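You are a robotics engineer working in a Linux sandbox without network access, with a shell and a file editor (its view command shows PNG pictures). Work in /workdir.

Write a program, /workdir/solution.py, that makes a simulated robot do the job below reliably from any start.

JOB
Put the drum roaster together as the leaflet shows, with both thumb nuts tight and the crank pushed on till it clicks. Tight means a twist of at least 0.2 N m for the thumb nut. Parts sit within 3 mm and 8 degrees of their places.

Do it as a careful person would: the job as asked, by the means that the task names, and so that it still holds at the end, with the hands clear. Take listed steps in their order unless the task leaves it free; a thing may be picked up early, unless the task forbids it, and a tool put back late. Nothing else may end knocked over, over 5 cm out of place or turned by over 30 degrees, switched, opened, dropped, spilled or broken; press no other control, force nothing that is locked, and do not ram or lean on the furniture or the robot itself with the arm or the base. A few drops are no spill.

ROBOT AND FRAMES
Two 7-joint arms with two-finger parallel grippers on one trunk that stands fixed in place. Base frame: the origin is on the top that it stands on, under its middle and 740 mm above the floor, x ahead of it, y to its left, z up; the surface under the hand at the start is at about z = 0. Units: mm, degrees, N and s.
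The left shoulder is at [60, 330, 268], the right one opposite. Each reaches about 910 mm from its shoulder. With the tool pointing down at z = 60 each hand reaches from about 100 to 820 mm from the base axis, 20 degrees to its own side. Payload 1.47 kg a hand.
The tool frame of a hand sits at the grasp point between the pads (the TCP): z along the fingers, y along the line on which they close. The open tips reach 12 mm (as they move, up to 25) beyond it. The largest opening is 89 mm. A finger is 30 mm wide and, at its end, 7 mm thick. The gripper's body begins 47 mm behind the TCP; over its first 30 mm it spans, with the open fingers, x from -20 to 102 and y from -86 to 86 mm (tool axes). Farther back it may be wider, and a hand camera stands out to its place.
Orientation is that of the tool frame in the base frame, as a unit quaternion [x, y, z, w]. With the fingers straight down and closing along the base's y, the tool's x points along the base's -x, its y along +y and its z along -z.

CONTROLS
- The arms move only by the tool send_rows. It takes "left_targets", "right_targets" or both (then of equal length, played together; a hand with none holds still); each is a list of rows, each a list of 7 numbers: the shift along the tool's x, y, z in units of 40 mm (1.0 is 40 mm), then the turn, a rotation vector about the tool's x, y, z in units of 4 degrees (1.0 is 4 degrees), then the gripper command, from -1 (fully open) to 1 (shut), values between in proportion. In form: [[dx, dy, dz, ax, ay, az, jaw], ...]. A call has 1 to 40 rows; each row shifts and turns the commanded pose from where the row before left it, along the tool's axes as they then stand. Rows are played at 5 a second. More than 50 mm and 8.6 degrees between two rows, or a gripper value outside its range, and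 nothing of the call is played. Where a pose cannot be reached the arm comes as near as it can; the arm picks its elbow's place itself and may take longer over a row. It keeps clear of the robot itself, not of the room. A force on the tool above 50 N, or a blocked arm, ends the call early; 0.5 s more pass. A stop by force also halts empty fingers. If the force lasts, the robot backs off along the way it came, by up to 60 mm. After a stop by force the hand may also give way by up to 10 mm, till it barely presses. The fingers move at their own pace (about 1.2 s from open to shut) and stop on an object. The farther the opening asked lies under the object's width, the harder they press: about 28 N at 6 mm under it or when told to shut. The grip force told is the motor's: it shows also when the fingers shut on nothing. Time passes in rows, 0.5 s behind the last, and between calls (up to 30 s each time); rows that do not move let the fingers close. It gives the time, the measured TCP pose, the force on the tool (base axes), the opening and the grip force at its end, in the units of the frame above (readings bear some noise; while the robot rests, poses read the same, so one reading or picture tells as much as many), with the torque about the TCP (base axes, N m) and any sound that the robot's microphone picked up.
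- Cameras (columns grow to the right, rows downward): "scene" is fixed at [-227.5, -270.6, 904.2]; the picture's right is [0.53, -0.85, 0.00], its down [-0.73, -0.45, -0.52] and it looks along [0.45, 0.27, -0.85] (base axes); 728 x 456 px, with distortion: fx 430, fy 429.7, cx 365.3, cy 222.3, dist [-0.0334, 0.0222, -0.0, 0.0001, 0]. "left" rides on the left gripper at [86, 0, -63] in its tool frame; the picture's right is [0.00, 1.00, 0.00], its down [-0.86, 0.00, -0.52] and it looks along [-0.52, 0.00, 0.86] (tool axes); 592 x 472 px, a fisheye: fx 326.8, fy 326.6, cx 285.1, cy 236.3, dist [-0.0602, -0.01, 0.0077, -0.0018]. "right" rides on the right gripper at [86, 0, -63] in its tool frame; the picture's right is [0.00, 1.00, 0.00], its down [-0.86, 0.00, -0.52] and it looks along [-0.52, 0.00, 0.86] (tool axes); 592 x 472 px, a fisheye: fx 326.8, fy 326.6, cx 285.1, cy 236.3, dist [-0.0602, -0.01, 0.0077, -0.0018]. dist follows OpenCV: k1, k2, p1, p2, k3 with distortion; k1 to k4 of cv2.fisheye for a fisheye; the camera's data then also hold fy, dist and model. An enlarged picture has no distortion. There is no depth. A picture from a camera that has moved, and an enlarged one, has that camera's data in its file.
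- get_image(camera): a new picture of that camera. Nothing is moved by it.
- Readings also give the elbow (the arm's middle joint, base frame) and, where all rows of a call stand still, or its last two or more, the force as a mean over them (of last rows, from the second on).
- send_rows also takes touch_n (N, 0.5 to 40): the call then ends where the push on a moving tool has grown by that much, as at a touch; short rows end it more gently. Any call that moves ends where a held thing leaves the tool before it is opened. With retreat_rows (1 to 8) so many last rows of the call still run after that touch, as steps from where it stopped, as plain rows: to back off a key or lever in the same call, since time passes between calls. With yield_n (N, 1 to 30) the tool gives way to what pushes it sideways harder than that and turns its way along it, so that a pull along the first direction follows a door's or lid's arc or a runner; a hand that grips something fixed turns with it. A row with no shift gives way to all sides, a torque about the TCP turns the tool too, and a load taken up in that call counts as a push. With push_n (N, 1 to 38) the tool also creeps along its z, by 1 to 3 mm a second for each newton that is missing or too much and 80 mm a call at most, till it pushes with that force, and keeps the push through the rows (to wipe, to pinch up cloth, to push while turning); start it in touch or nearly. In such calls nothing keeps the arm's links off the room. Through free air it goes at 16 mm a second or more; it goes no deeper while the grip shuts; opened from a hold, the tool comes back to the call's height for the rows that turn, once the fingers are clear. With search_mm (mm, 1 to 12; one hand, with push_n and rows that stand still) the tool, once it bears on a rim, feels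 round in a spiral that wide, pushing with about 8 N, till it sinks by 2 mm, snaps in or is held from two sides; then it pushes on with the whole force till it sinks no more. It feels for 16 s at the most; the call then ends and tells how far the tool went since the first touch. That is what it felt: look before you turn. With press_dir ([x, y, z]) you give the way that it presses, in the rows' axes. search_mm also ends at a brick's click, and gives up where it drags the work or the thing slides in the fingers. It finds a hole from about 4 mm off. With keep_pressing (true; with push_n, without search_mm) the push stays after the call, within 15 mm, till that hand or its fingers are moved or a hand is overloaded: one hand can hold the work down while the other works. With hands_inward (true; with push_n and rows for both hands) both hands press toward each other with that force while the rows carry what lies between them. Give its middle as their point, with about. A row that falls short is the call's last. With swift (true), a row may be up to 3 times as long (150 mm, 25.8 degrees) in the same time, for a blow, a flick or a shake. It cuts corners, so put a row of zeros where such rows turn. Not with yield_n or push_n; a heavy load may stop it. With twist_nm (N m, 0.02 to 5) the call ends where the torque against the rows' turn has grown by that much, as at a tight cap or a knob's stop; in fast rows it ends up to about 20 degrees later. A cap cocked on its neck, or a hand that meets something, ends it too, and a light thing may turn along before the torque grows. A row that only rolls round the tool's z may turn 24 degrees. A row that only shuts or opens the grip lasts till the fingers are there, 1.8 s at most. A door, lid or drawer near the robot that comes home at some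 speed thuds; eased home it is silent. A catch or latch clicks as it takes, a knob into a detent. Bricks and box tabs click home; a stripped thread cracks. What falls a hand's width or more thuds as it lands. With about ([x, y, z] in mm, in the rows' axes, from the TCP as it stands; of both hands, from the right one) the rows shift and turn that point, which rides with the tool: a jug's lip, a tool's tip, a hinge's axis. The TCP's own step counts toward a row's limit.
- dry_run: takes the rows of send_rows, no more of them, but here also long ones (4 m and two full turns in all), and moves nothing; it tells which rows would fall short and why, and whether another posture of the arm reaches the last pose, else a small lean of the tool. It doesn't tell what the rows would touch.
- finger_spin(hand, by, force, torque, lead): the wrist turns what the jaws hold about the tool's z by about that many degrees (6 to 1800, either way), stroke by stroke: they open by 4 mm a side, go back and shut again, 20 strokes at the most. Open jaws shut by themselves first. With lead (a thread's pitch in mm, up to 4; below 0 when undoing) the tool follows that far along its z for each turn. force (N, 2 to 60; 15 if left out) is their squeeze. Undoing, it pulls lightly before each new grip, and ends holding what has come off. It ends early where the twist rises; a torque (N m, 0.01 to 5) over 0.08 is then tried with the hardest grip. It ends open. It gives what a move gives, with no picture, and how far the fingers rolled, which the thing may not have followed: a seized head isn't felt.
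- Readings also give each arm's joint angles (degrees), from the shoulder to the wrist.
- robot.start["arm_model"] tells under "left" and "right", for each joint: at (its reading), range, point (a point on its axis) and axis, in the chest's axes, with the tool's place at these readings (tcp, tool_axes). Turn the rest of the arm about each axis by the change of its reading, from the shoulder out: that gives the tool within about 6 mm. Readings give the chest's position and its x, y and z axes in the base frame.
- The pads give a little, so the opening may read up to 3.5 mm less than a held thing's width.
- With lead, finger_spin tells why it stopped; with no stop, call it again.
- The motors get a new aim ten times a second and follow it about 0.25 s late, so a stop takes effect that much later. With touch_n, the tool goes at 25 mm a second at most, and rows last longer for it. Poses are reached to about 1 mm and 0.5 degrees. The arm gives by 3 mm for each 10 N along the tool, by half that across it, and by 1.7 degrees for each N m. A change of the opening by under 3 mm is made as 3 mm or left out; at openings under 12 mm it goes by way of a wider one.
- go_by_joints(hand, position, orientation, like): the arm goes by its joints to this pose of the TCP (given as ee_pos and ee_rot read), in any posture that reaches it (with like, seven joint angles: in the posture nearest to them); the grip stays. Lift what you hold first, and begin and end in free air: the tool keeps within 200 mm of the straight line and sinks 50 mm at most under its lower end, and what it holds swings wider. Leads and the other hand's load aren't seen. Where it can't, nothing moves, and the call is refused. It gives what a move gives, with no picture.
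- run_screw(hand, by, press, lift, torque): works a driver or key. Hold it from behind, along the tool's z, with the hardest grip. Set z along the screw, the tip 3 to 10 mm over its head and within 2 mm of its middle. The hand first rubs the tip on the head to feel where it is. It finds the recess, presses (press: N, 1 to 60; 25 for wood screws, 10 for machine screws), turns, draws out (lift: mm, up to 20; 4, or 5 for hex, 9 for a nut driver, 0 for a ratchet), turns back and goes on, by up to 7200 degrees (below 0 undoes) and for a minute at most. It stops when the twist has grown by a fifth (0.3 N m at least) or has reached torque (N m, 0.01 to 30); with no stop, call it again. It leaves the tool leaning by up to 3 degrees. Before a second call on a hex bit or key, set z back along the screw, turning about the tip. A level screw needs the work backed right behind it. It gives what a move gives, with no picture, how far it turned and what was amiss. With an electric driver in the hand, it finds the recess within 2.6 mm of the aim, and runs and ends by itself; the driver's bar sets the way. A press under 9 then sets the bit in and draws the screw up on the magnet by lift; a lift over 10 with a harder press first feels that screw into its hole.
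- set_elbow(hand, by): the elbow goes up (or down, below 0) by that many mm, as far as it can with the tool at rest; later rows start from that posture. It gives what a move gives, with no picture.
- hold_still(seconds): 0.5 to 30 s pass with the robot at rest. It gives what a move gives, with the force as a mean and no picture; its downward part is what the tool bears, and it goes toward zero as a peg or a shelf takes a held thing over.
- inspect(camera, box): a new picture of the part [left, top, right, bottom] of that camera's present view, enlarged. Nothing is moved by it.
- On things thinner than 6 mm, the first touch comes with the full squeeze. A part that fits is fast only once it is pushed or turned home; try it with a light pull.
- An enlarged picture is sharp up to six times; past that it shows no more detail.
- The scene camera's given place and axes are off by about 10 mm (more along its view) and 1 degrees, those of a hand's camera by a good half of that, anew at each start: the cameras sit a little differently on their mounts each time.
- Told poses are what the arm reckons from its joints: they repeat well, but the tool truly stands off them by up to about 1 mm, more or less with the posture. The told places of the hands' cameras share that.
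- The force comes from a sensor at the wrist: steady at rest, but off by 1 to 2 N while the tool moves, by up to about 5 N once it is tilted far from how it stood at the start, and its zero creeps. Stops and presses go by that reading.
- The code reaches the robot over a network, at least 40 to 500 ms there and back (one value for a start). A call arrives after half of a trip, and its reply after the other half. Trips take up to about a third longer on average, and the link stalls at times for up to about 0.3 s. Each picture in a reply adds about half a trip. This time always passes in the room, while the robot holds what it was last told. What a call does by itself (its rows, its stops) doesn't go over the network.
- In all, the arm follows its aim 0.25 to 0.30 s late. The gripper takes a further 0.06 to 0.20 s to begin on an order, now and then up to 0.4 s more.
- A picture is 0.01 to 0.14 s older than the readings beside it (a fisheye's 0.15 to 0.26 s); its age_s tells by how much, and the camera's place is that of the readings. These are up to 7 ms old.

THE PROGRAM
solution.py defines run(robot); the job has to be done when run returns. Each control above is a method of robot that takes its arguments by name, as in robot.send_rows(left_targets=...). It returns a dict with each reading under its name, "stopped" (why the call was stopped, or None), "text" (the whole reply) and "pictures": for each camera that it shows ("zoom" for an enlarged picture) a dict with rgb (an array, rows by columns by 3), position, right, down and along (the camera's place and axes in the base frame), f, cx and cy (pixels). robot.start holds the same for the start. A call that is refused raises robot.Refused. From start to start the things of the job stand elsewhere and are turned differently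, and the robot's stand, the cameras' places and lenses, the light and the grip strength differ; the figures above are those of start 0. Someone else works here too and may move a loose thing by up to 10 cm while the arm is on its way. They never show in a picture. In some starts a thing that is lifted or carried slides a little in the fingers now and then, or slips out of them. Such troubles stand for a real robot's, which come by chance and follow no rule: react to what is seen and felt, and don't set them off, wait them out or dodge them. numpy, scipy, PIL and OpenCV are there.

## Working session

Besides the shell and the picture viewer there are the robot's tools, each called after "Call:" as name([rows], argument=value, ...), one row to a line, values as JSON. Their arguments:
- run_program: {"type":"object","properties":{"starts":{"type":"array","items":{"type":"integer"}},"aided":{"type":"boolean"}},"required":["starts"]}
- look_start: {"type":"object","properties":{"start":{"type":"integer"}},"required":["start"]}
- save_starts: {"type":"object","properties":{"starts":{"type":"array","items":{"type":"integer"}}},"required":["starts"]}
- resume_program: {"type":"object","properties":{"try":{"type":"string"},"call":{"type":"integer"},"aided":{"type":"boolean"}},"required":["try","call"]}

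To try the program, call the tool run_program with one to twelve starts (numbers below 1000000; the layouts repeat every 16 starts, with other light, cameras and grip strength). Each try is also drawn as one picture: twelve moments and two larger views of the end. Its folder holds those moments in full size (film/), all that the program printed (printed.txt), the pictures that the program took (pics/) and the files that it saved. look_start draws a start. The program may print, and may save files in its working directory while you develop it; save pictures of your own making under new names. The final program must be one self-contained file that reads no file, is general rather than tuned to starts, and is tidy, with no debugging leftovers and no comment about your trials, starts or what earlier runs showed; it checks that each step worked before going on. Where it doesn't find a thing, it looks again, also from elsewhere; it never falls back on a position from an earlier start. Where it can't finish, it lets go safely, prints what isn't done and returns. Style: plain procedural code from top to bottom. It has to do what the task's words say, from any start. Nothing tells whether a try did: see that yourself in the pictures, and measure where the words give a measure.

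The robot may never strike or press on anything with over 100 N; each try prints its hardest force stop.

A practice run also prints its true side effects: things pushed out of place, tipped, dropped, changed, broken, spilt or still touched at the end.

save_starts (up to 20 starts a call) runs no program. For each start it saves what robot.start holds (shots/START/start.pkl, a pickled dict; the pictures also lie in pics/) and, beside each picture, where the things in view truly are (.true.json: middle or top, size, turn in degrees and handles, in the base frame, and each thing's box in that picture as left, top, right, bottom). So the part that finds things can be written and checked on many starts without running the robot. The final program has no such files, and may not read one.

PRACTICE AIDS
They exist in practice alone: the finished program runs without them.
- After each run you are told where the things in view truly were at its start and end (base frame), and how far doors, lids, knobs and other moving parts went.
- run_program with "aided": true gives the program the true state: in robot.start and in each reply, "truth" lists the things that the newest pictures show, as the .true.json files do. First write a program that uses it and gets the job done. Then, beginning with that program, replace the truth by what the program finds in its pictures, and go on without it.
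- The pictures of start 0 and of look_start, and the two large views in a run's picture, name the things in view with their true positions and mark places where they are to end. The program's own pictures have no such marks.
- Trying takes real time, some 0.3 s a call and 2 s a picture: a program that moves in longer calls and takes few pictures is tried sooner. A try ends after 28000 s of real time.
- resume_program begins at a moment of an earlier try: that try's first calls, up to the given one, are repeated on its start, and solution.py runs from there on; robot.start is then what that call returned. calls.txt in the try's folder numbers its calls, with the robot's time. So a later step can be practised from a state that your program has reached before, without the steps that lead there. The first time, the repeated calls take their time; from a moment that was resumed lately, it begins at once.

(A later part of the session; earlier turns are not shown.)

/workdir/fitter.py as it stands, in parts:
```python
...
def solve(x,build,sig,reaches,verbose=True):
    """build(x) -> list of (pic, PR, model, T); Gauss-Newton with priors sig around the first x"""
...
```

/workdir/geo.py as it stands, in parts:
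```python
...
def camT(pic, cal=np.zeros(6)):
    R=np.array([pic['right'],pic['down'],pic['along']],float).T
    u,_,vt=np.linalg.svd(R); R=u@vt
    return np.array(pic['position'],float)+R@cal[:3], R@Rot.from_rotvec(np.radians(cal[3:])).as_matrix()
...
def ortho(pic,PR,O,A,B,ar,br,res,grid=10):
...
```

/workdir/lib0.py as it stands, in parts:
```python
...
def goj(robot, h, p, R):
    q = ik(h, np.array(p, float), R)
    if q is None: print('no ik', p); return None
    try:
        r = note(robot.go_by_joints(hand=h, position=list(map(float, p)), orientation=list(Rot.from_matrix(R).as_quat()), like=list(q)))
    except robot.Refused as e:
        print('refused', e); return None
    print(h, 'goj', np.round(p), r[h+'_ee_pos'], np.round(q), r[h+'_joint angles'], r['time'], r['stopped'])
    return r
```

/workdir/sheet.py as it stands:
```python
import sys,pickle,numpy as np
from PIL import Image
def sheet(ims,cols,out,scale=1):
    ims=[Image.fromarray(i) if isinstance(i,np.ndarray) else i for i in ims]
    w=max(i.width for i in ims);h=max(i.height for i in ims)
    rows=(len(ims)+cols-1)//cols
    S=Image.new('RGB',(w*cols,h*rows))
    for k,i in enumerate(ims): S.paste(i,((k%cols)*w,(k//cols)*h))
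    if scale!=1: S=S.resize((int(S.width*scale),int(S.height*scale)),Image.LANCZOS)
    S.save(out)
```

View /workdir/v/a.png

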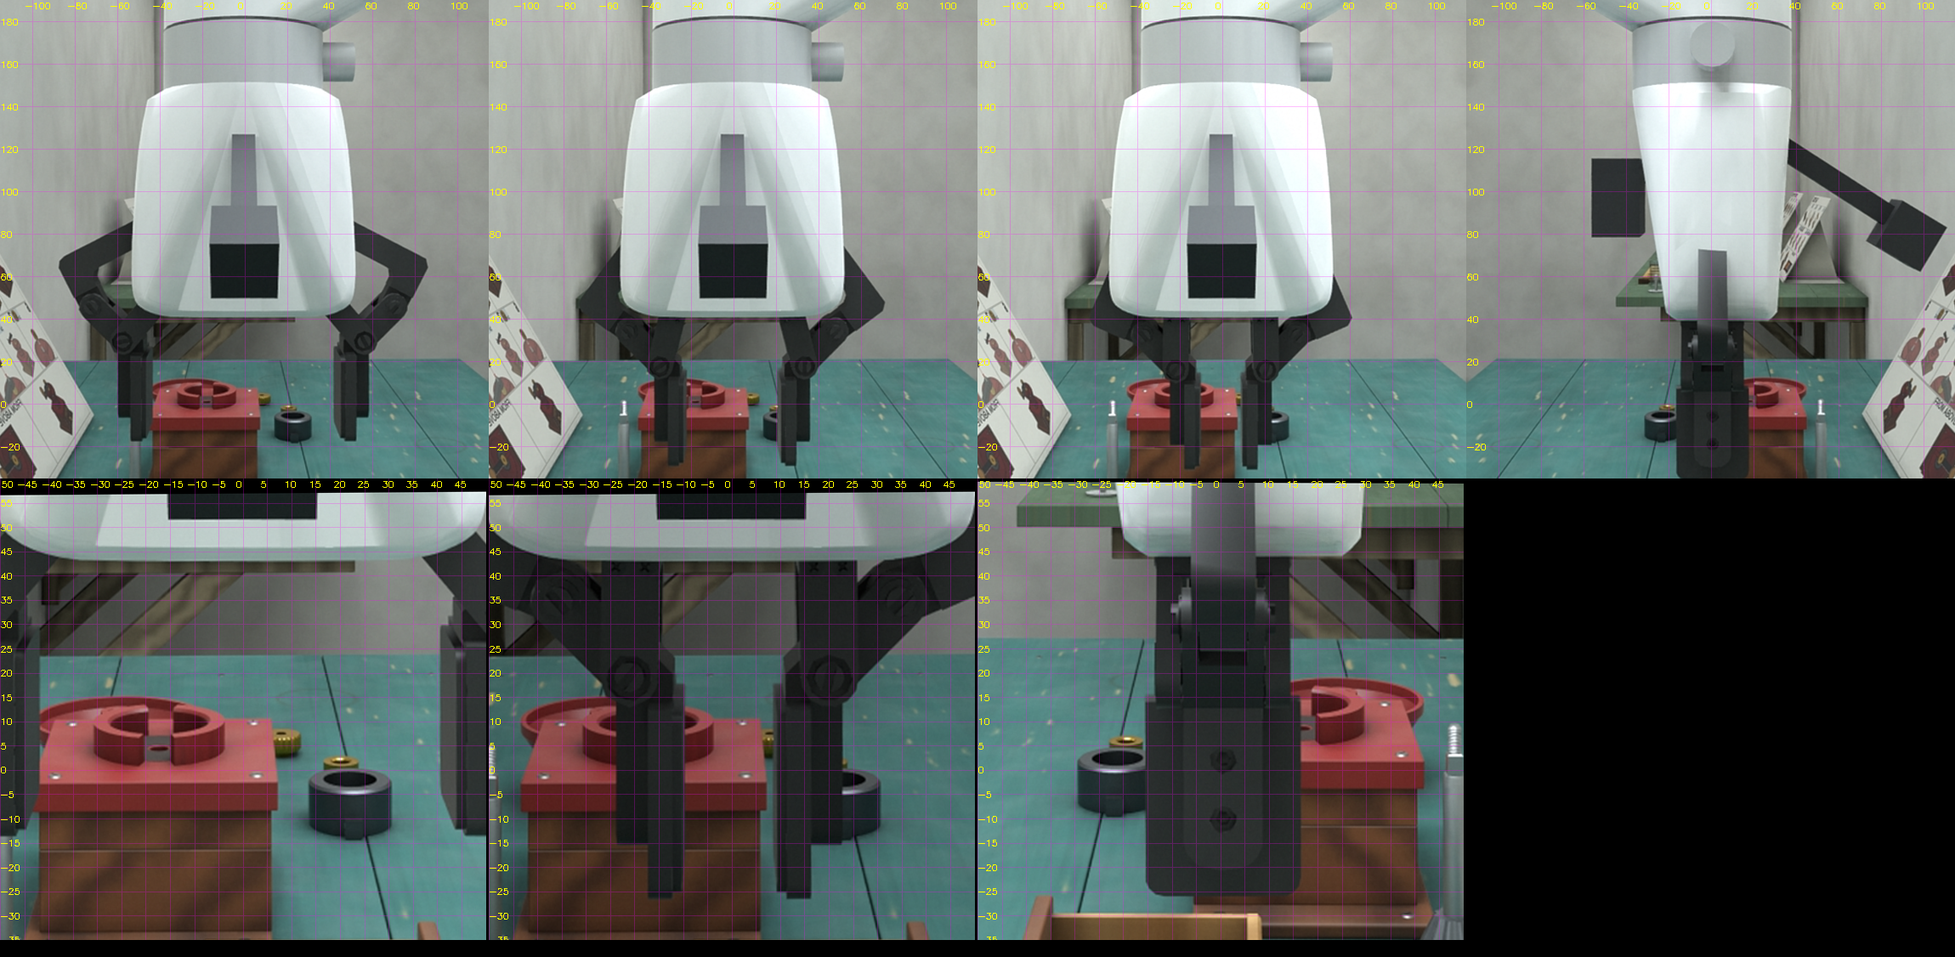

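```bash
cd /workdir
python3 -c "
from geo import *
ims=[]
for s in range(16):
    d=pickle.load(open(f'shots/{s}/start.pkl','rb'))['pictures']
    a=[ortho(d[c],camT(d[c]),[0,0,0],[0,-1,0],[1,0,0],(-100,1000),(0,950),2.4,100) for c in ('right',)]
    ims.append(a[0])
sheet(ims,4,'v/a.png')
"
```

```text
(no output)
```

View /workdir/v/a.png

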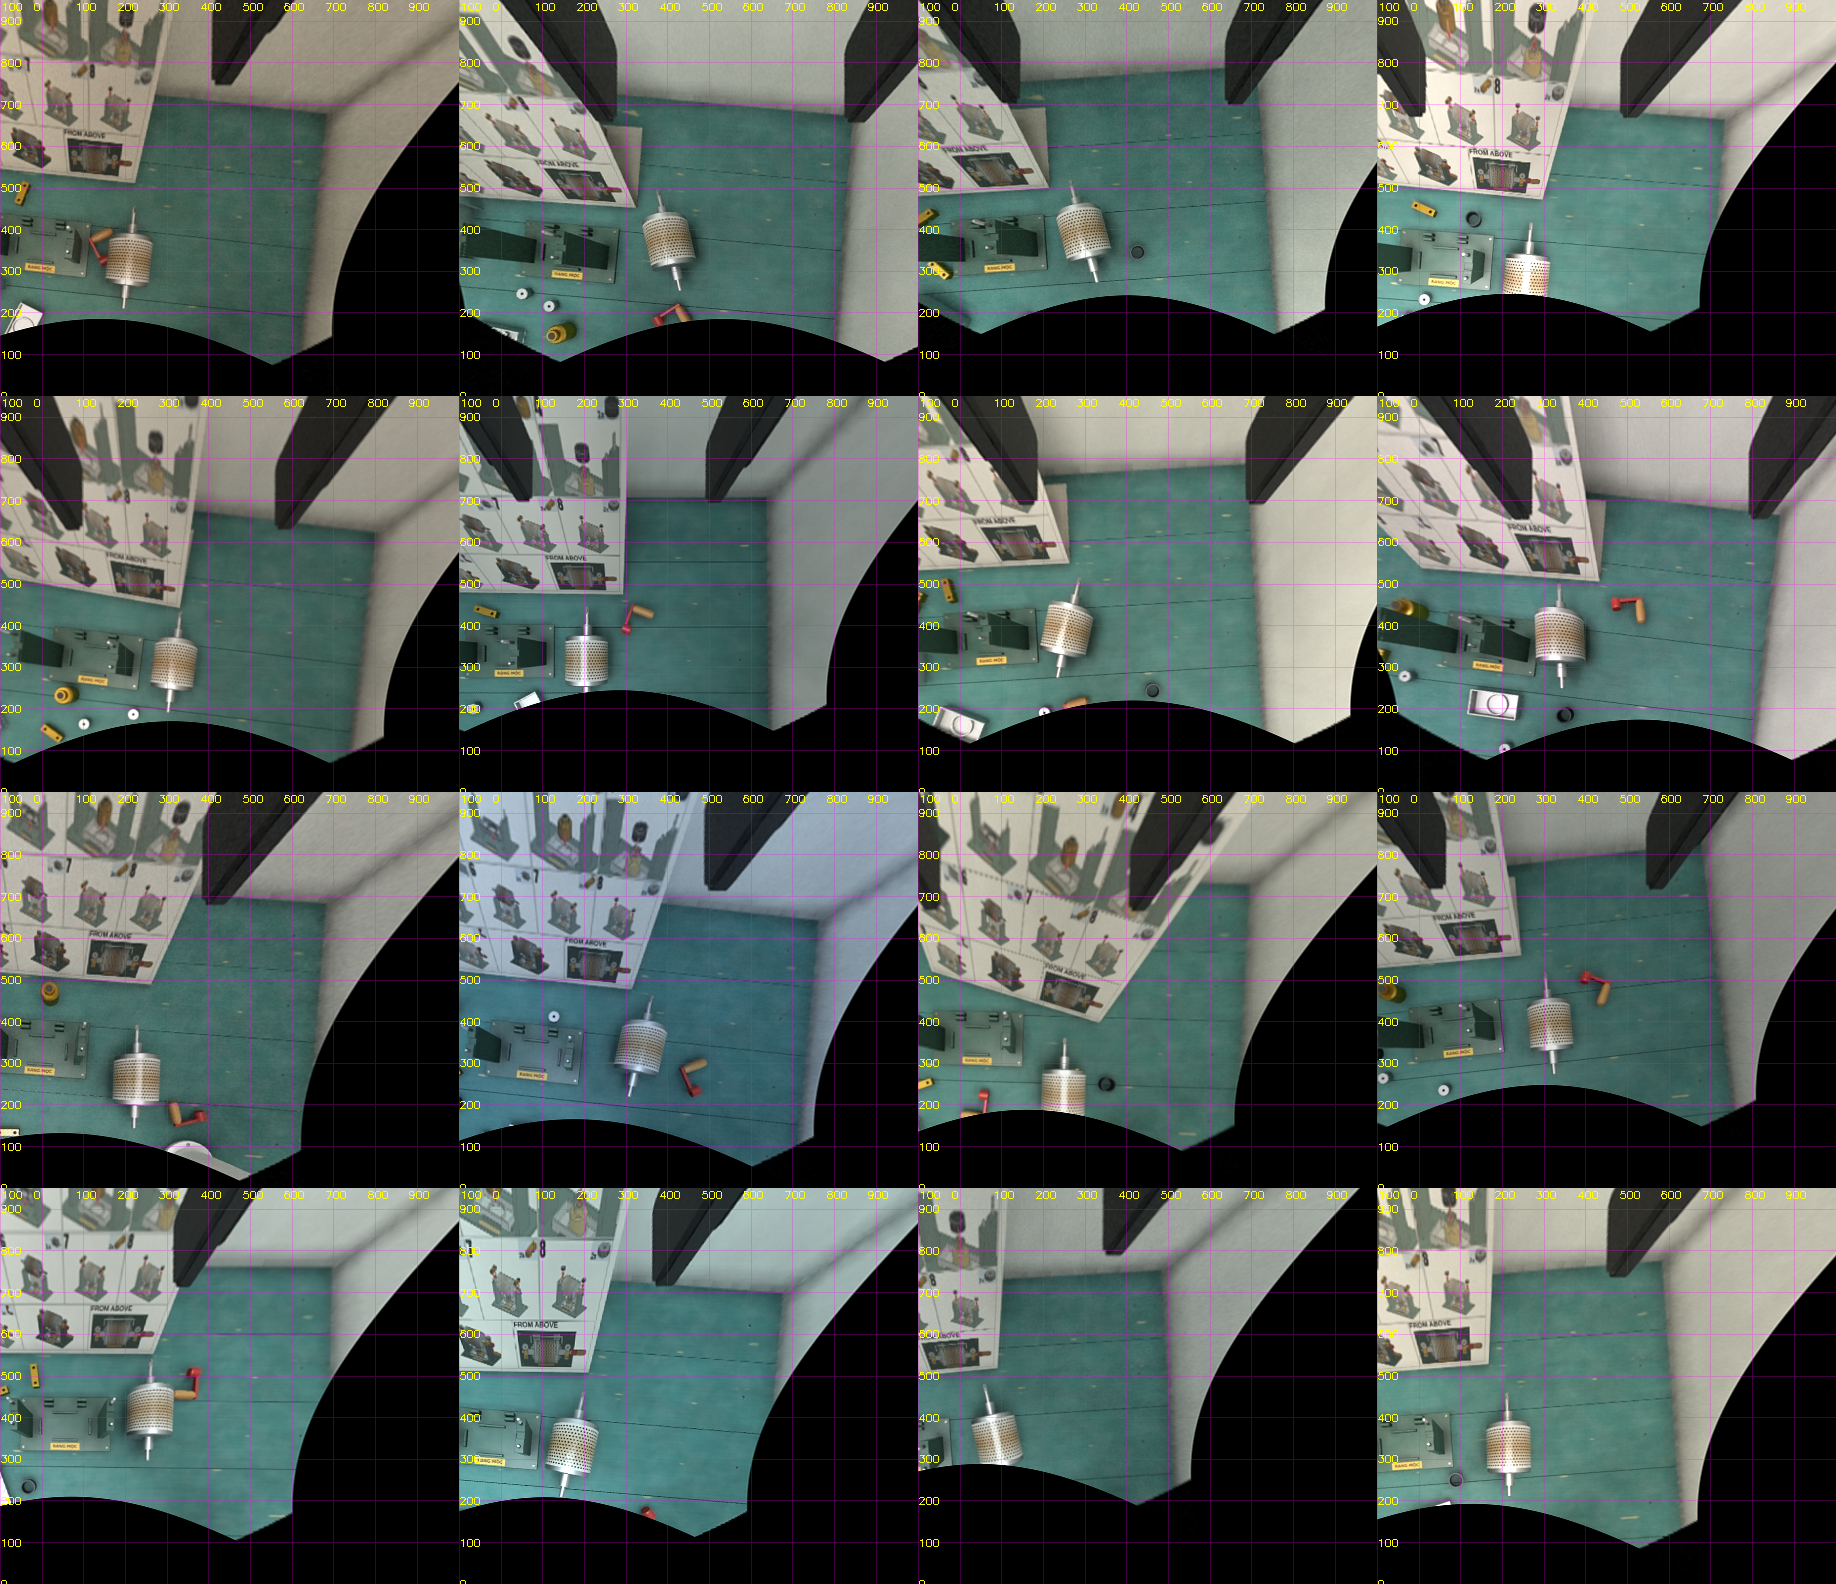

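```bash
mkdir -p /workdir/src; cd /workdir/src; cat > a_base.py <<'E'
"""Assemble the drum roaster.

The hand cameras are calibrated on the roaster's stand and the bench is surveyed. Then each part is
located closely, picked up, measured in the hand, lined up with its seat, lowered by touch and checked.
Lengths are in mm, angles in degrees, and poses are 4 x 4 matrices in the base frame.
"""
import itertools

import cv2
import numpy as np
from scipy.optimize import least_squares
from scipy.spatial.transform import Rotation

HANDS = ("right", "left")
AXES = np.eye(3)
state = {}


class Trouble(Exception):
    """A step did not work out."""


# ---------------------------------------------------------------- poses

def frame(at=(0, 0, 0), rx=0.0, ry=0.0, rz=0.0):
    """A pose at a point, turned about x, then y, then z."""
    pose = np.eye(4)
    pose[:3, 3] = at
    for axis, angle in zip(AXES, (rx, ry, rz)):
        if angle:
            pose[:3, :3] = cv2.Rodrigues(axis * np.radians(angle))[0] @ pose[:3, :3]
    return pose


def twist(vector):
    """A pose from a shift and a rotation vector."""
    pose = frame(vector[:3])
    pose[:3, :3] = cv2.Rodrigues(np.radians(np.asarray(vector[3:], float)))[0]
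    return pose


def untwist(pose):
    return np.r_[pose[:3, 3], Rotation.from_matrix(pose[:3, :3]).as_rotvec(degrees=True)]


def inverse(pose):
    return np.linalg.inv(pose)


def transform(pose, points):
    return np.asarray(points, float) @ pose[:3, :3].T + pose[:3, 3]


def shifted(pose, by):
    return frame(by) @ pose


def raised(pose, by):
    return shifted(pose, (0, 0, by))


def heading(pose):
    return np.degrees(np.arctan2(pose[1, 0], pose[0, 0]))


def gap(a, b):
    """Distance and angle between two poses."""
    difference = untwist(inverse(a) @ b)
    return np.linalg.norm(difference[:3]), np.linalg.norm(difference[3:])


def angle_between(a, b):
    return np.degrees(np.arccos(np.clip(a @ b, -1, 1)))


def span(limit, step):
    count = int(limit / step + 1e-6)
    return np.arange(-count, count + 1) * float(step)


# ---------------------------------------------------------------- shapes
# A shape holds points on its sharp edges with their directions, points on the axes of its round
# faces (for their outlines) and convex solids, each given by its bounding planes.

def shape(*pieces):
    return {key: np.concatenate([np.zeros((0, width))] + [piece[key] for piece in pieces if key in piece])
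            for key, width in (("edges", 6), ("rounds", 9))} | {
        "solids": [solid for piece in pieces for solid in piece.get("solids", [])]}


def line(a, b, spacing):
    a, b = np.array(a, float), np.array(b, float)
    length = np.linalg.norm(b - a)
    count = max(1, int(length / spacing))
    share = (np.arange(count)[:, None] + 0.5) / count
    return {"edges": np.c_[a + share * (b - a), np.tile((b - a) / length, (count, 1))]}


def rectangle(x0, x1, y0, y1, z, spacing):
    corners = [(x0, y0, z), (x1, y0, z), (x1, y1, z), (x0, y1, z)]
    return shape(*[line(corners[i - 1], corners[i], spacing) for i in range(4)])


def circle(centre, radius, spacing, axis=2):
    u, v = AXES[(axis + 1) % 3], AXES[(axis + 2) % 3]
    a = np.linspace(0, 2 * np.pi, max(8, int(2 * np.pi * radius / spacing)), endpoint=False)[:, None]
    return {"edges": np.c_[centre + radius * (np.cos(a) * u + np.sin(a) * v), np.cos(a) * v - np.sin(a) * u]}


def block(x0, x1, y0, y1, z0, z1):
    low, high = np.minimum([x0, y0, z0], [x1, y1, z1]), np.maximum([x0, y0, z0], [x1, y1, z1])
    return {"solids": [np.r_[np.c_[AXES, -high], np.c_[-AXES, low]]]}


def box(x0, x1, y0, y1, z0, z1, spacing):
    uprights = [line((x, y, z0), (x, y, z1), spacing) for x in (x0, x1) for y in (y0, y1)]
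    return shape(rectangle(x0, x1, y0, y1, z0, spacing), rectangle(x0, x1, y0, y1, z1, spacing),
                 block(x0, x1, y0, y1, z0, z1), *uprights)


def turned(origin, profile, spacing, axis=2, smooth=()):
    """A body of revolution from (height, radius) pairs; the pairs listed in smooth show no edge."""
    origin, along = np.array(origin, float), AXES[axis]
    a = np.arange(20)[:, None] * np.pi / 10
    around = np.cos(a) * AXES[(axis + 1) % 3] + np.sin(a) * AXES[(axis + 2) % 3]
    pieces = [circle(origin + t * along, r, spacing, axis) for i, (t, r) in enumerate(profile) if i not in smooth]
    for (t0, r0), (t1, r1) in zip(profile, profile[1:]):
        if t1 == t0:
            continue
        slope, count = (r1 - r0) / (t1 - t0), int((t1 - t0) / spacing)
        normals = around - slope * along
        sides = np.c_[normals, -normals @ (origin + t0 * along) - 0.988 * r0] / np.hypot(1, slope)
        ends = [np.r_[along, -origin[axis] - t1], np.r_[-along, origin[axis] + t0]]
        rounds = [np.r_[origin + (t0 + s * (t1 - t0)) * along, along, r0 + s * (r1 - r0), slope, side]
                  for s in (np.arange(count) + 0.5) / max(count, 1) for side in (-1, 1) if abs(slope) < 0.5]
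        pieces.append({"solids": [np.r_[sides, ends]], "rounds": np.reshape(rounds, (-1, 9))})
    return shape(*pieces)


def solids_at(form, pose):
    back = inverse(pose)
    return [solid @ back for solid in form["solids"]]


def distances(solids, points):
    """For each point, the least distance (a safe lower bound) to any of the solids."""
    if not solids:
        return np.full(len(points), 1e3)
    planes = np.concatenate(solids)
    starts = np.cumsum([0] + [len(solid) for solid in solids[:-1]])
    return np.maximum.reduceat(planes[:, :3] @ points.T + planes[:, 3:], starts).min(0)


def hidden(solids, points, eye):
    """Which points the solids hide from the eye."""
    covered = np.zeros(len(points), bool)
    for planes in solids:
        a = points @ planes[:, :3].T + planes[:, 3] + 0.15
        b = planes[:, :3] @ eye + planes[:, 3] + 0.15
        t = a / np.where(a == b, 1e-9, a - b)
        enter = np.where((a > 0) & (b <= 0), t, 0).max(1)
        leave = np.where((a <= 0) & (b > 0), t, 1).min(1)
        covered |= (enter < leave) & ~((a > 0) & (b > 0)).any(1)
    return covered


# ---------------------------------------------------------------- the roaster
# The stand's x runs along the drum toward the crank, its y toward the back, its z up from the bench.

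PLATE, POST_TOP, STUD_TOP, POST_X, PIN_Y = 3.0, 121.5, 149.6, 85.0, 18.0


def rail(x0, x1, y0, y1, top):
    return shape(box(x0, x1, y0, y1, PLATE, top - 1.5, 7),
                 rectangle(x0 + 1.5, x1 - 1.5, y0 + 1.5, y1 - 1.5, top, 7))


def stand_shape():
    pieces = [rectangle(-108.5, 108.5, -58.5, 70.3, PLATE, 7), block(-108.5, 108.5, -58.5, 70.3, 0, PLATE),
              rectangle(-35, 35, -56, -39.9, PLATE + 0.2, 3), rail(-30, 30, 30, 36, 9.7), rail(-30, 30, -36, -30, 9.7)]
    for side in (-1, 1):
        x = side * POST_X
        pieces += [circle((side * 100.9, y, PLATE + 0.6), 2.65, 1.5) for y in (-50, 61.9)]
        pieces += [rail(side * 59 - 3, side * 59 + 3, -20, 20, 9.7),
                   rail(side * 39 - 11, side * 39 + 11, 46, 53, 18.7), rail(side * 39 - 11, side * 39 + 11, 57, 64, 18.7),
                   box(x - 6.8, x + 6.8, -27.8, 27.8, PLATE, 117, 7),
                   box(x - 6.8, x + 6.8, -27.8, -5.5, 117, POST_TOP, 2.5),
                   box(x - 6.8, x + 6.8, 5.5, 27.8, 117, POST_TOP, 2.5),
                   turned((x, -PIN_Y, 0), [(POST_TOP, 3), (129.1, 3), (131.6, 1.8)], 1.2, smooth=[1]),
                   turned((x, PIN_Y, 0), [(POST_TOP, 3), (136, 3), (148.1, 3), (STUD_TOP, 2)], 1.2, smooth=[2])]
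    return shape(*pieces)


SHAPES = {
    "stand": stand_shape(),
    "pan": shape(*[box(s * 52.6, s * 55, -29, 29, 0, 18, 3) for s in (-1, 1)],
                 *[box(-52.6, 52.6, s * 26.6, s * 29, 0, 18, 3) for s in (-1, 1)],
                 block(-55, 55, -29, 29, 0, 2), circle((0, 0, 9), 23, 3), circle((0, 0, 9), 25.5, 3)),
    "burner": shape(turned((0, 0, 0), [(0, 21), (29.2, 21), (32.2, 18), (32.2, 12), (39.5, 12), (40.8, 10.85)], 2.5),
                    circle((0, 0, 41), 7.9, 2.5)),
    "ring": shape(turned((0, 0, 0), [(0, 17), (18, 17)], 2), circle((0, 0, 18), 14.1, 2)),
    "screen": shape(rectangle(-62, 62, 10.4, 13, 95, 2), box(-62, 62, 10.4, 13, 0, 95, 9),
                    *[rectangle(s * 59.4, s * 62, -13, 10.4, 95, 2) for s in (-1, 1)],
                    *[box(s * 59.4, s * 62, -13, 10.4, 0, 95, 9) for s in (-1, 1)]),
    "drum": shape(turned((0, 0, 0), [(-48, 45), (48, 45)], 5, axis=0),
                  *[circle((x, 0, 0), 45, 5, axis=0) for x in (-40, 40)],
                  turned((0, 0, 0), [(-99.4, 5), (-76.5, 5), (-76.5, 11), (-48, 11)], 2, axis=0),
                  turned((0, 0, 0), [(48, 11), (76.5, 11), (76.5, 5), (101.2, 5), (101.2, 4), (114.5, 4), (117, 2.8)],
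                         2, axis=0, smooth=[4, 5])),
    "cap": shape(box(-8, 8, -27, 27, 0, 14, 2), *[circle((0, y, 14), 3.8, 1.2) for y in (-PIN_Y, PIN_Y)]),
    "nut": shape(turned((0, 0, 0), [(4, 12.4), (14, 12.1)], 1.5), circle((0, 0, 14), 3.35, 1)),
    "crank": shape(turned((0, 0, 0), [(0, 11), (18, 11), (21, 10)], 2, axis=0, smooth=[1]),
                   circle((0, 0, 0), 4.6, 2, axis=0), box(1, 6.8, 9, 61.7, -6.8, 6.8, 2.5),
                   turned((0, 54, 0), [(7, 7), (14, 10), (45, 11), (56, 9), (59, 5)], 2.5, axis=0, smooth=[1, 2, 4])),
    "drum rest": shape(block(-32, 32, -40, 40, 0, 12)),
    "leaflet": shape({"solids": [np.r_[block(-215, 215, 0, 195, 0, 268)["solids"][0], [[0, -0.892, 0.452, 0]]]]}),
}


# ---------------------------------------------------------------- the hand

def tip_depth(opening):
    """How far the fingertips reach beyond the TCP."""
    return np.interp(opening, [0, 16, 30, 45, 60, 70, 89], [24.8, 25.3, 24.9, 23.5, 21.2, 18.9, 12.3])


def finger_boxes(opening):
    tip, inner = tip_depth(opening), opening / 2
    return [(x0, x1, side * y0, side * y1, z0, z1) for side in (-1, 1) for x0, x1, y0, y1, z0, z1 in (
        (-15.3, 15.3, inner, inner + 7, tip - 42, tip),
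        (-8.5, 8.5, inner + 7, inner + 13, tip - 42, tip - 10),
        (-14, 14, inner + 2, inner + 19, -47, tip - 39),
        (-9, 9, inner + 19, inner + 35, -65, tip - 47),
        (-9, 9, inner + 35, 53 + 0.39 * opening, -68 - 0.2 * opening, tip - 57))]


BODY_BOXES = [(-21, 29, -52, 52, -80, -45), (-38, 38, -52, 52, -185, -80), (-56, -38, -20, 20, -116, -79),
              (38, 78, -7, 7, -125, -82), (75, 110, -16, 16, -95, -47)]


def hand_points(opening):
    """Points all over the surface of the hand, in the tool frame."""
    points = []
    for x0, x1, y0, y1, z0, z1 in finger_boxes(opening) + BODY_BOXES:
        spacing = 8 if z1 > -40 else 16
        ticks = [np.linspace(a, b, 2 + int(abs(b - a) / spacing)) for a, b in ((x0, x1), (y0, y1), (z0, z1))]
        grid = np.stack(np.meshgrid(*ticks, indexing="ij"), -1)
        skin = np.ones(grid.shape[:3], bool)
        skin[1:-1, 1:-1, 1:-1] = False
        points.append(grid[skin])
    return np.concatenate(points)


def finger_solids(tool, opening):
    """The fingers, a little enlarged, as things that block the view."""
    boxes = [block(x0 - 1.5, x1 + 1.5, min(y0, y1) - 1.5, max(y0, y1) + 1.5, z0, z1 + 1.5)
             for x0, x1, y0, y1, z0, z1 in finger_boxes(opening)]
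    return solids_at(shape(*boxes, block(*BODY_BOXES[0])), tool)


E
cat > b_vision.py <<'E'
# ---------------------------------------------------------------- cameras

def make_view(picture, hand):
    """A picture with the told pose of its camera and the state of the hand."""
    told = frame(picture["position"])
    told[:3, :3] = Rotation.from_matrix(np.array([picture["right"], picture["down"], picture["along"]]).T).as_matrix()
    return dict(picture, hand=hand, told=told, tool=tool_pose(hand), opening=opening_of(hand))


def camera_pose(view):
    return view["told"] @ state["mount"][view["hand"]]


def project(view, points):
    camera = camera_pose(view)
    local = (points - camera[:3, 3]) @ camera[:3, :3]
    if view.get("model") != "fisheye":
        return local[..., :2] / np.maximum(local[..., 2:], 1e-3) * view["f"] + [view["cx"], view["cy"]]
    radius = np.linalg.norm(local[..., :2], axis=-1) + 1e-9
    angle = np.minimum(np.arctan2(radius, local[..., 2]), 1.4)
    bent = angle * np.polyval([*view["dist"][::-1], 1], angle ** 2)
    return local[..., :2] * (bent / radius)[..., None] * [view["f"], view["fy"]] + [view["cx"], view["cy"]]


def in_picture(view, pixels):
    height, width = view["rgb"].shape[:2]
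    inside = ((pixels > 4) & (pixels < [width - 5, height - 5])).all(-1)
    if view.get("model") == "fisheye":
        inside &= np.linalg.norm(pixels - [view["cx"], view["cy"]], axis=-1) < 0.92 * view["f"]
    return inside


def sample(image, pixels):
    pixels = np.clip(pixels, -10, 2000).astype(np.float32)
    return cv2.remap(image, pixels[..., 0], pixels[..., 1], cv2.INTER_LINEAR, borderMode=cv2.BORDER_REPLICATE)


def wide_view(hand):
    return make_view(state["robot"].get_image(camera=hand)["pictures"][hand], hand)


def close_view(hand, points, margin=10):
    """An enlarged picture of the given points, with a margin in mm."""
    lens = state["lens"][hand]
    now = dict(lens, told=tool_pose(hand) @ inverse(lens["tool"]) @ lens["told"])
    pixels = project(now, np.asarray(points, float))
    pad = margin * lens["f"] / np.linalg.norm(np.mean(points, 0) - now["told"][:3, 3])
    limit = np.array(lens["rgb"].shape[1::-1]) - 1
    low = np.clip(pixels.min(0) - pad, 0, limit - 60)
    high = np.clip(pixels.max(0) + pad, low + 60, limit)
    reply = state["robot"].inspect(camera=hand, box=[int(v) for v in (*low, *high)])
    return make_view(reply["pictures"]["zoom"], hand)


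# ---------------------------------------------------------------- fitting shapes to pictures

def tones(view):
    if "tones" not in view:
        view["tones"] = cv2.GaussianBlur(np.sqrt(view["rgb"].astype(np.float32) + 8) * 20, (0, 0), 0.8)
    return view["tones"]


def outline(form, pose, view, blockers=()):
    """The points of a shape's edges that a view shows, their edge normals in it, and its pixels per mm."""
    eye = camera_pose(view)[:3, 3]
    local_eye = transform(inverse(pose), eye)
    centre, axis, (radius, slope, side) = form["rounds"][:, :3], form["rounds"][:, 3:6], form["rounds"][:, 6:].T
    height = ((local_eye - centre) * axis).sum(1)
    toward = local_eye - centre - height[:, None] * axis
    reach = np.linalg.norm(toward, axis=1) + 1e-9
    cosine = np.clip((radius + slope * height) / reach, -1, 1)
    outward = (cosine[:, None] * toward + (side * np.sqrt(1 - cosine ** 2))[:, None] * np.cross(axis, toward))
    outward /= reach[:, None]
    points = np.r_[form["edges"][:, :3], centre + radius[:, None] * outward]
    tangents = np.r_[form["edges"][:, 3:], axis + slope[:, None] * outward]
    world = transform(pose, points)
    pixels = project(view, world)
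    along = project(view, transform(pose, points + 0.1 * tangents)) - pixels
    length = np.linalg.norm(along, axis=1)
    scale = view["f"] / np.linalg.norm(world - eye, axis=1)
    keep = np.flatnonzero(in_picture(view, pixels) & (length > 0.02 * scale))
    keep = keep[~hidden(form["solids"], points[keep], local_eye)]
    keep = keep[~hidden(finger_solids(view["tool"], view["opening"]) + list(blockers), world[keep], eye)]
    return points[keep], (along[keep] / length[keep, None]) @ [[0, 1], [-1, 0]], scale[keep]


def edges_across(view, pixels, normals, reach):
    """Offsets (pixels) and strengths (0 to 1) of the picture's edges along each normal."""
    steps = np.arange(-reach - 3, reach + 4, dtype=float)
    paths = pixels[:, None] + steps[None, :, None] * normals[:, None]
    sideways = (normals @ [[0, 1], [-1, 0]])[:, None]
    profile = sum(sample(tones(view), paths + k * sideways) for k in (-2, 0, 2)) / 3
    slope = np.linalg.norm(profile[:, 2:] - profile[:, :-2], axis=2) / 2
    before, peak, after = slope[:, :-2], slope[:, 1:-1], slope[:, 2:]
    is_edge = (peak >= before) & (peak > after) & (peak > 2) & (peak > 0.15 * peak.max(1, keepdims=True))
    offsets = steps[2:-2] + 0.5 * (before - after) / np.minimum(before - 2 * peak + after, -1e-6)
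    return np.where(is_edge, offsets, 1e3), np.where(is_edge, np.minimum(peak / 12, 1), 0)


def fit(kind, pose, views, freedom, reaches=(3, 1.5, 0.8, 0.5), blockers=(), pivot=None):
    """Refine a pose so that the shape's edges meet those in the views.

    freedom holds the expected errors along and about the axes of the pivot (the pose itself if left out).
    Returns the pose and the share of the edge points that found an edge.
    """
    pivot = pose if pivot is None else pivot
    relative, prior, change = inverse(pivot) @ pose, np.asarray(freedom, float) ** -2, np.zeros(6)
    for reach in reaches:
        slopes, offsets, strengths, pixel_sizes = [], [], [], []
        poses = [pivot @ twist(change + nudge) @ relative for nudge in np.r_[np.zeros((1, 6)), 0.01 * np.eye(6)]]
        for view in views:
            points, normals, scale = outline(SHAPES[kind], poses[0], view, blockers)
            if len(points) < 5:
                continue
            pixels = np.array([project(view, transform(p, points)) for p in poses])
            slopes.append(((pixels[1:] - pixels[0]) * normals).sum(2).T / 0.01 / scale[:, None])
            offset, strength = edges_across(view, pixels[0], normals, int(max(2, reach * scale.mean())) + 1)
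            offsets.append(offset / scale[:, None])
            strengths.append(strength)
            pixel_sizes.append(1 / scale)
        if sum(len(s) for s in slopes) < 15:
            return pose, 0.0
        width = max(o.shape[1] for o in offsets)
        offsets, strengths = [np.concatenate([np.pad(a, ((0, 0), (0, width - a.shape[1]))) for a in arrays])
                              for arrays in (offsets, strengths)]
        slopes, pixel_sizes = np.concatenate(slopes), np.concatenate(pixel_sizes)
        rows, move = np.arange(len(slopes)), np.zeros(6)
        for tolerance in np.geomspace(reach, reach / 3, 7):
            spread = np.hypot(tolerance, 0.6 * pixel_sizes)
            weights = strengths * np.exp(-0.5 * ((offsets - (slopes @ move)[:, None]) / spread[:, None]) ** 2)
            best = weights.argmax(1)
            weight = weights[rows, best]
            weighted = slopes.T * (0.2 * weight / spread ** 2)
            move = np.linalg.solve(weighted @ slopes + np.diag(prior), weighted @ offsets[rows, best] - prior * change)
        change += move
    return pivot @ twist(change) @ relative, float(weight.mean())


def edge_field(view, blur):
    """Per pixel, how clearly an edge runs there and which way (as the doubled angle)."""
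    key = ("field", round(max(blur, 0.7), 1))
    if key not in view:
        smooth = cv2.GaussianBlur(tones(view), (0, 0), max(0.5, key[1] / 3))
        gx, gy = (cv2.Sobel(smooth, cv2.CV_32F, dx, 1 - dx) / 8 for dx in (1, 0))
        xx, yy, xy = (gx * gx).sum(2), (gy * gy).sum(2), (gx * gy).sum(2)
        view[key] = cv2.GaussianBlur(np.dstack([xx - yy, 2 * xy]) / (xx + yy + 16)[..., None], (0, 0), key[1])
    return view[key]


def match(kind, pose, views, shifts, turns, blockers=(), pivot=None):
    """The best of a grid of shifts along the pivot's axes and turns about its z."""
    pivot = pose if pivot is None else pivot
    grid = np.array(list(itertools.product(*shifts)), float) @ pivot[:3, :3].T
    step = max(ticks[1] - ticks[0] for ticks in shifts[:2] if len(ticks) > 1)
    best = (-np.inf, pose)
    for turn in turns:
        turned_pose = pivot @ frame(rz=turn) @ inverse(pivot) @ pose
        total = np.zeros(len(grid))
        for view in views:
            points, normals, scale = outline(SHAPES[kind], turned_pose, view, blockers)
            if len(points) < 5:
                continue
            few = np.linspace(0, len(points) - 1, min(len(points), 250)).astype(int)
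            pixels = project(view, transform(turned_pose, points[few]) + grid[:, None])
            field = sample(edge_field(view, 0.4 * step * scale.mean()), pixels) * in_picture(view, pixels)[..., None]
            nx, ny = normals[few].T
            total += (field * np.c_[nx * nx - ny * ny, 2 * nx * ny]).sum(2).mean(1) * len(points)
        if total.max() > best[0]:
            best = (total.max(), shifted(turned_pose, grid[total.argmax()]))
    return best[1]


E
cat > /workdir/t1.py <<'E'
import pickle,sys,time
for f in ('a_base','b_vision'): exec(open(f'src/{f}.py').read())
from sheet import sheet
state['mount']={h:np.eye(4) for h in HANDS}
def tool_pose(h):
    r=state['reading']; T=frame(r[h+'_ee_pos']); T[:3,:3]=Rotation.from_quat(r[h+'_ee_rot']).as_matrix(); return T
def opening_of(h): return state['reading'][h+'_grip_width']
def colours(view):
    rgb=cv2.GaussianBlur(view['rgb'].astype(np.float32),(0,0),.6)+8
    l=np.log(rgb); warm=l[...,0]-l[...,1]
    ok=(rgb[...,1]>30); k=ok&(warm<np.percentile(warm[ok],12)+.12)
    l=l-np.median(l[k],0)
    return np.dstack([l[...,0]-l[...,1],l[...,1]-l[...,2],l[...,1]])
ims=[]
for s in (0,4,9,13):
    state['reading']=pickle.load(open(f'shots/{s}/start.pkl','rb'))
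    v=make_view(state['reading']['pictures']['left'],'left'); c=colours(v)
    ims+= [v['rgb'][:300],np.uint8(np.clip(c[:300,:,0]*300,0,255)),np.uint8(np.clip(c[:300,:,1]*250+30,0,255))]
sheet(ims,3,'v/a.png')
E
cd /workdir; python3 t1.py
```

```text
(no output)
```

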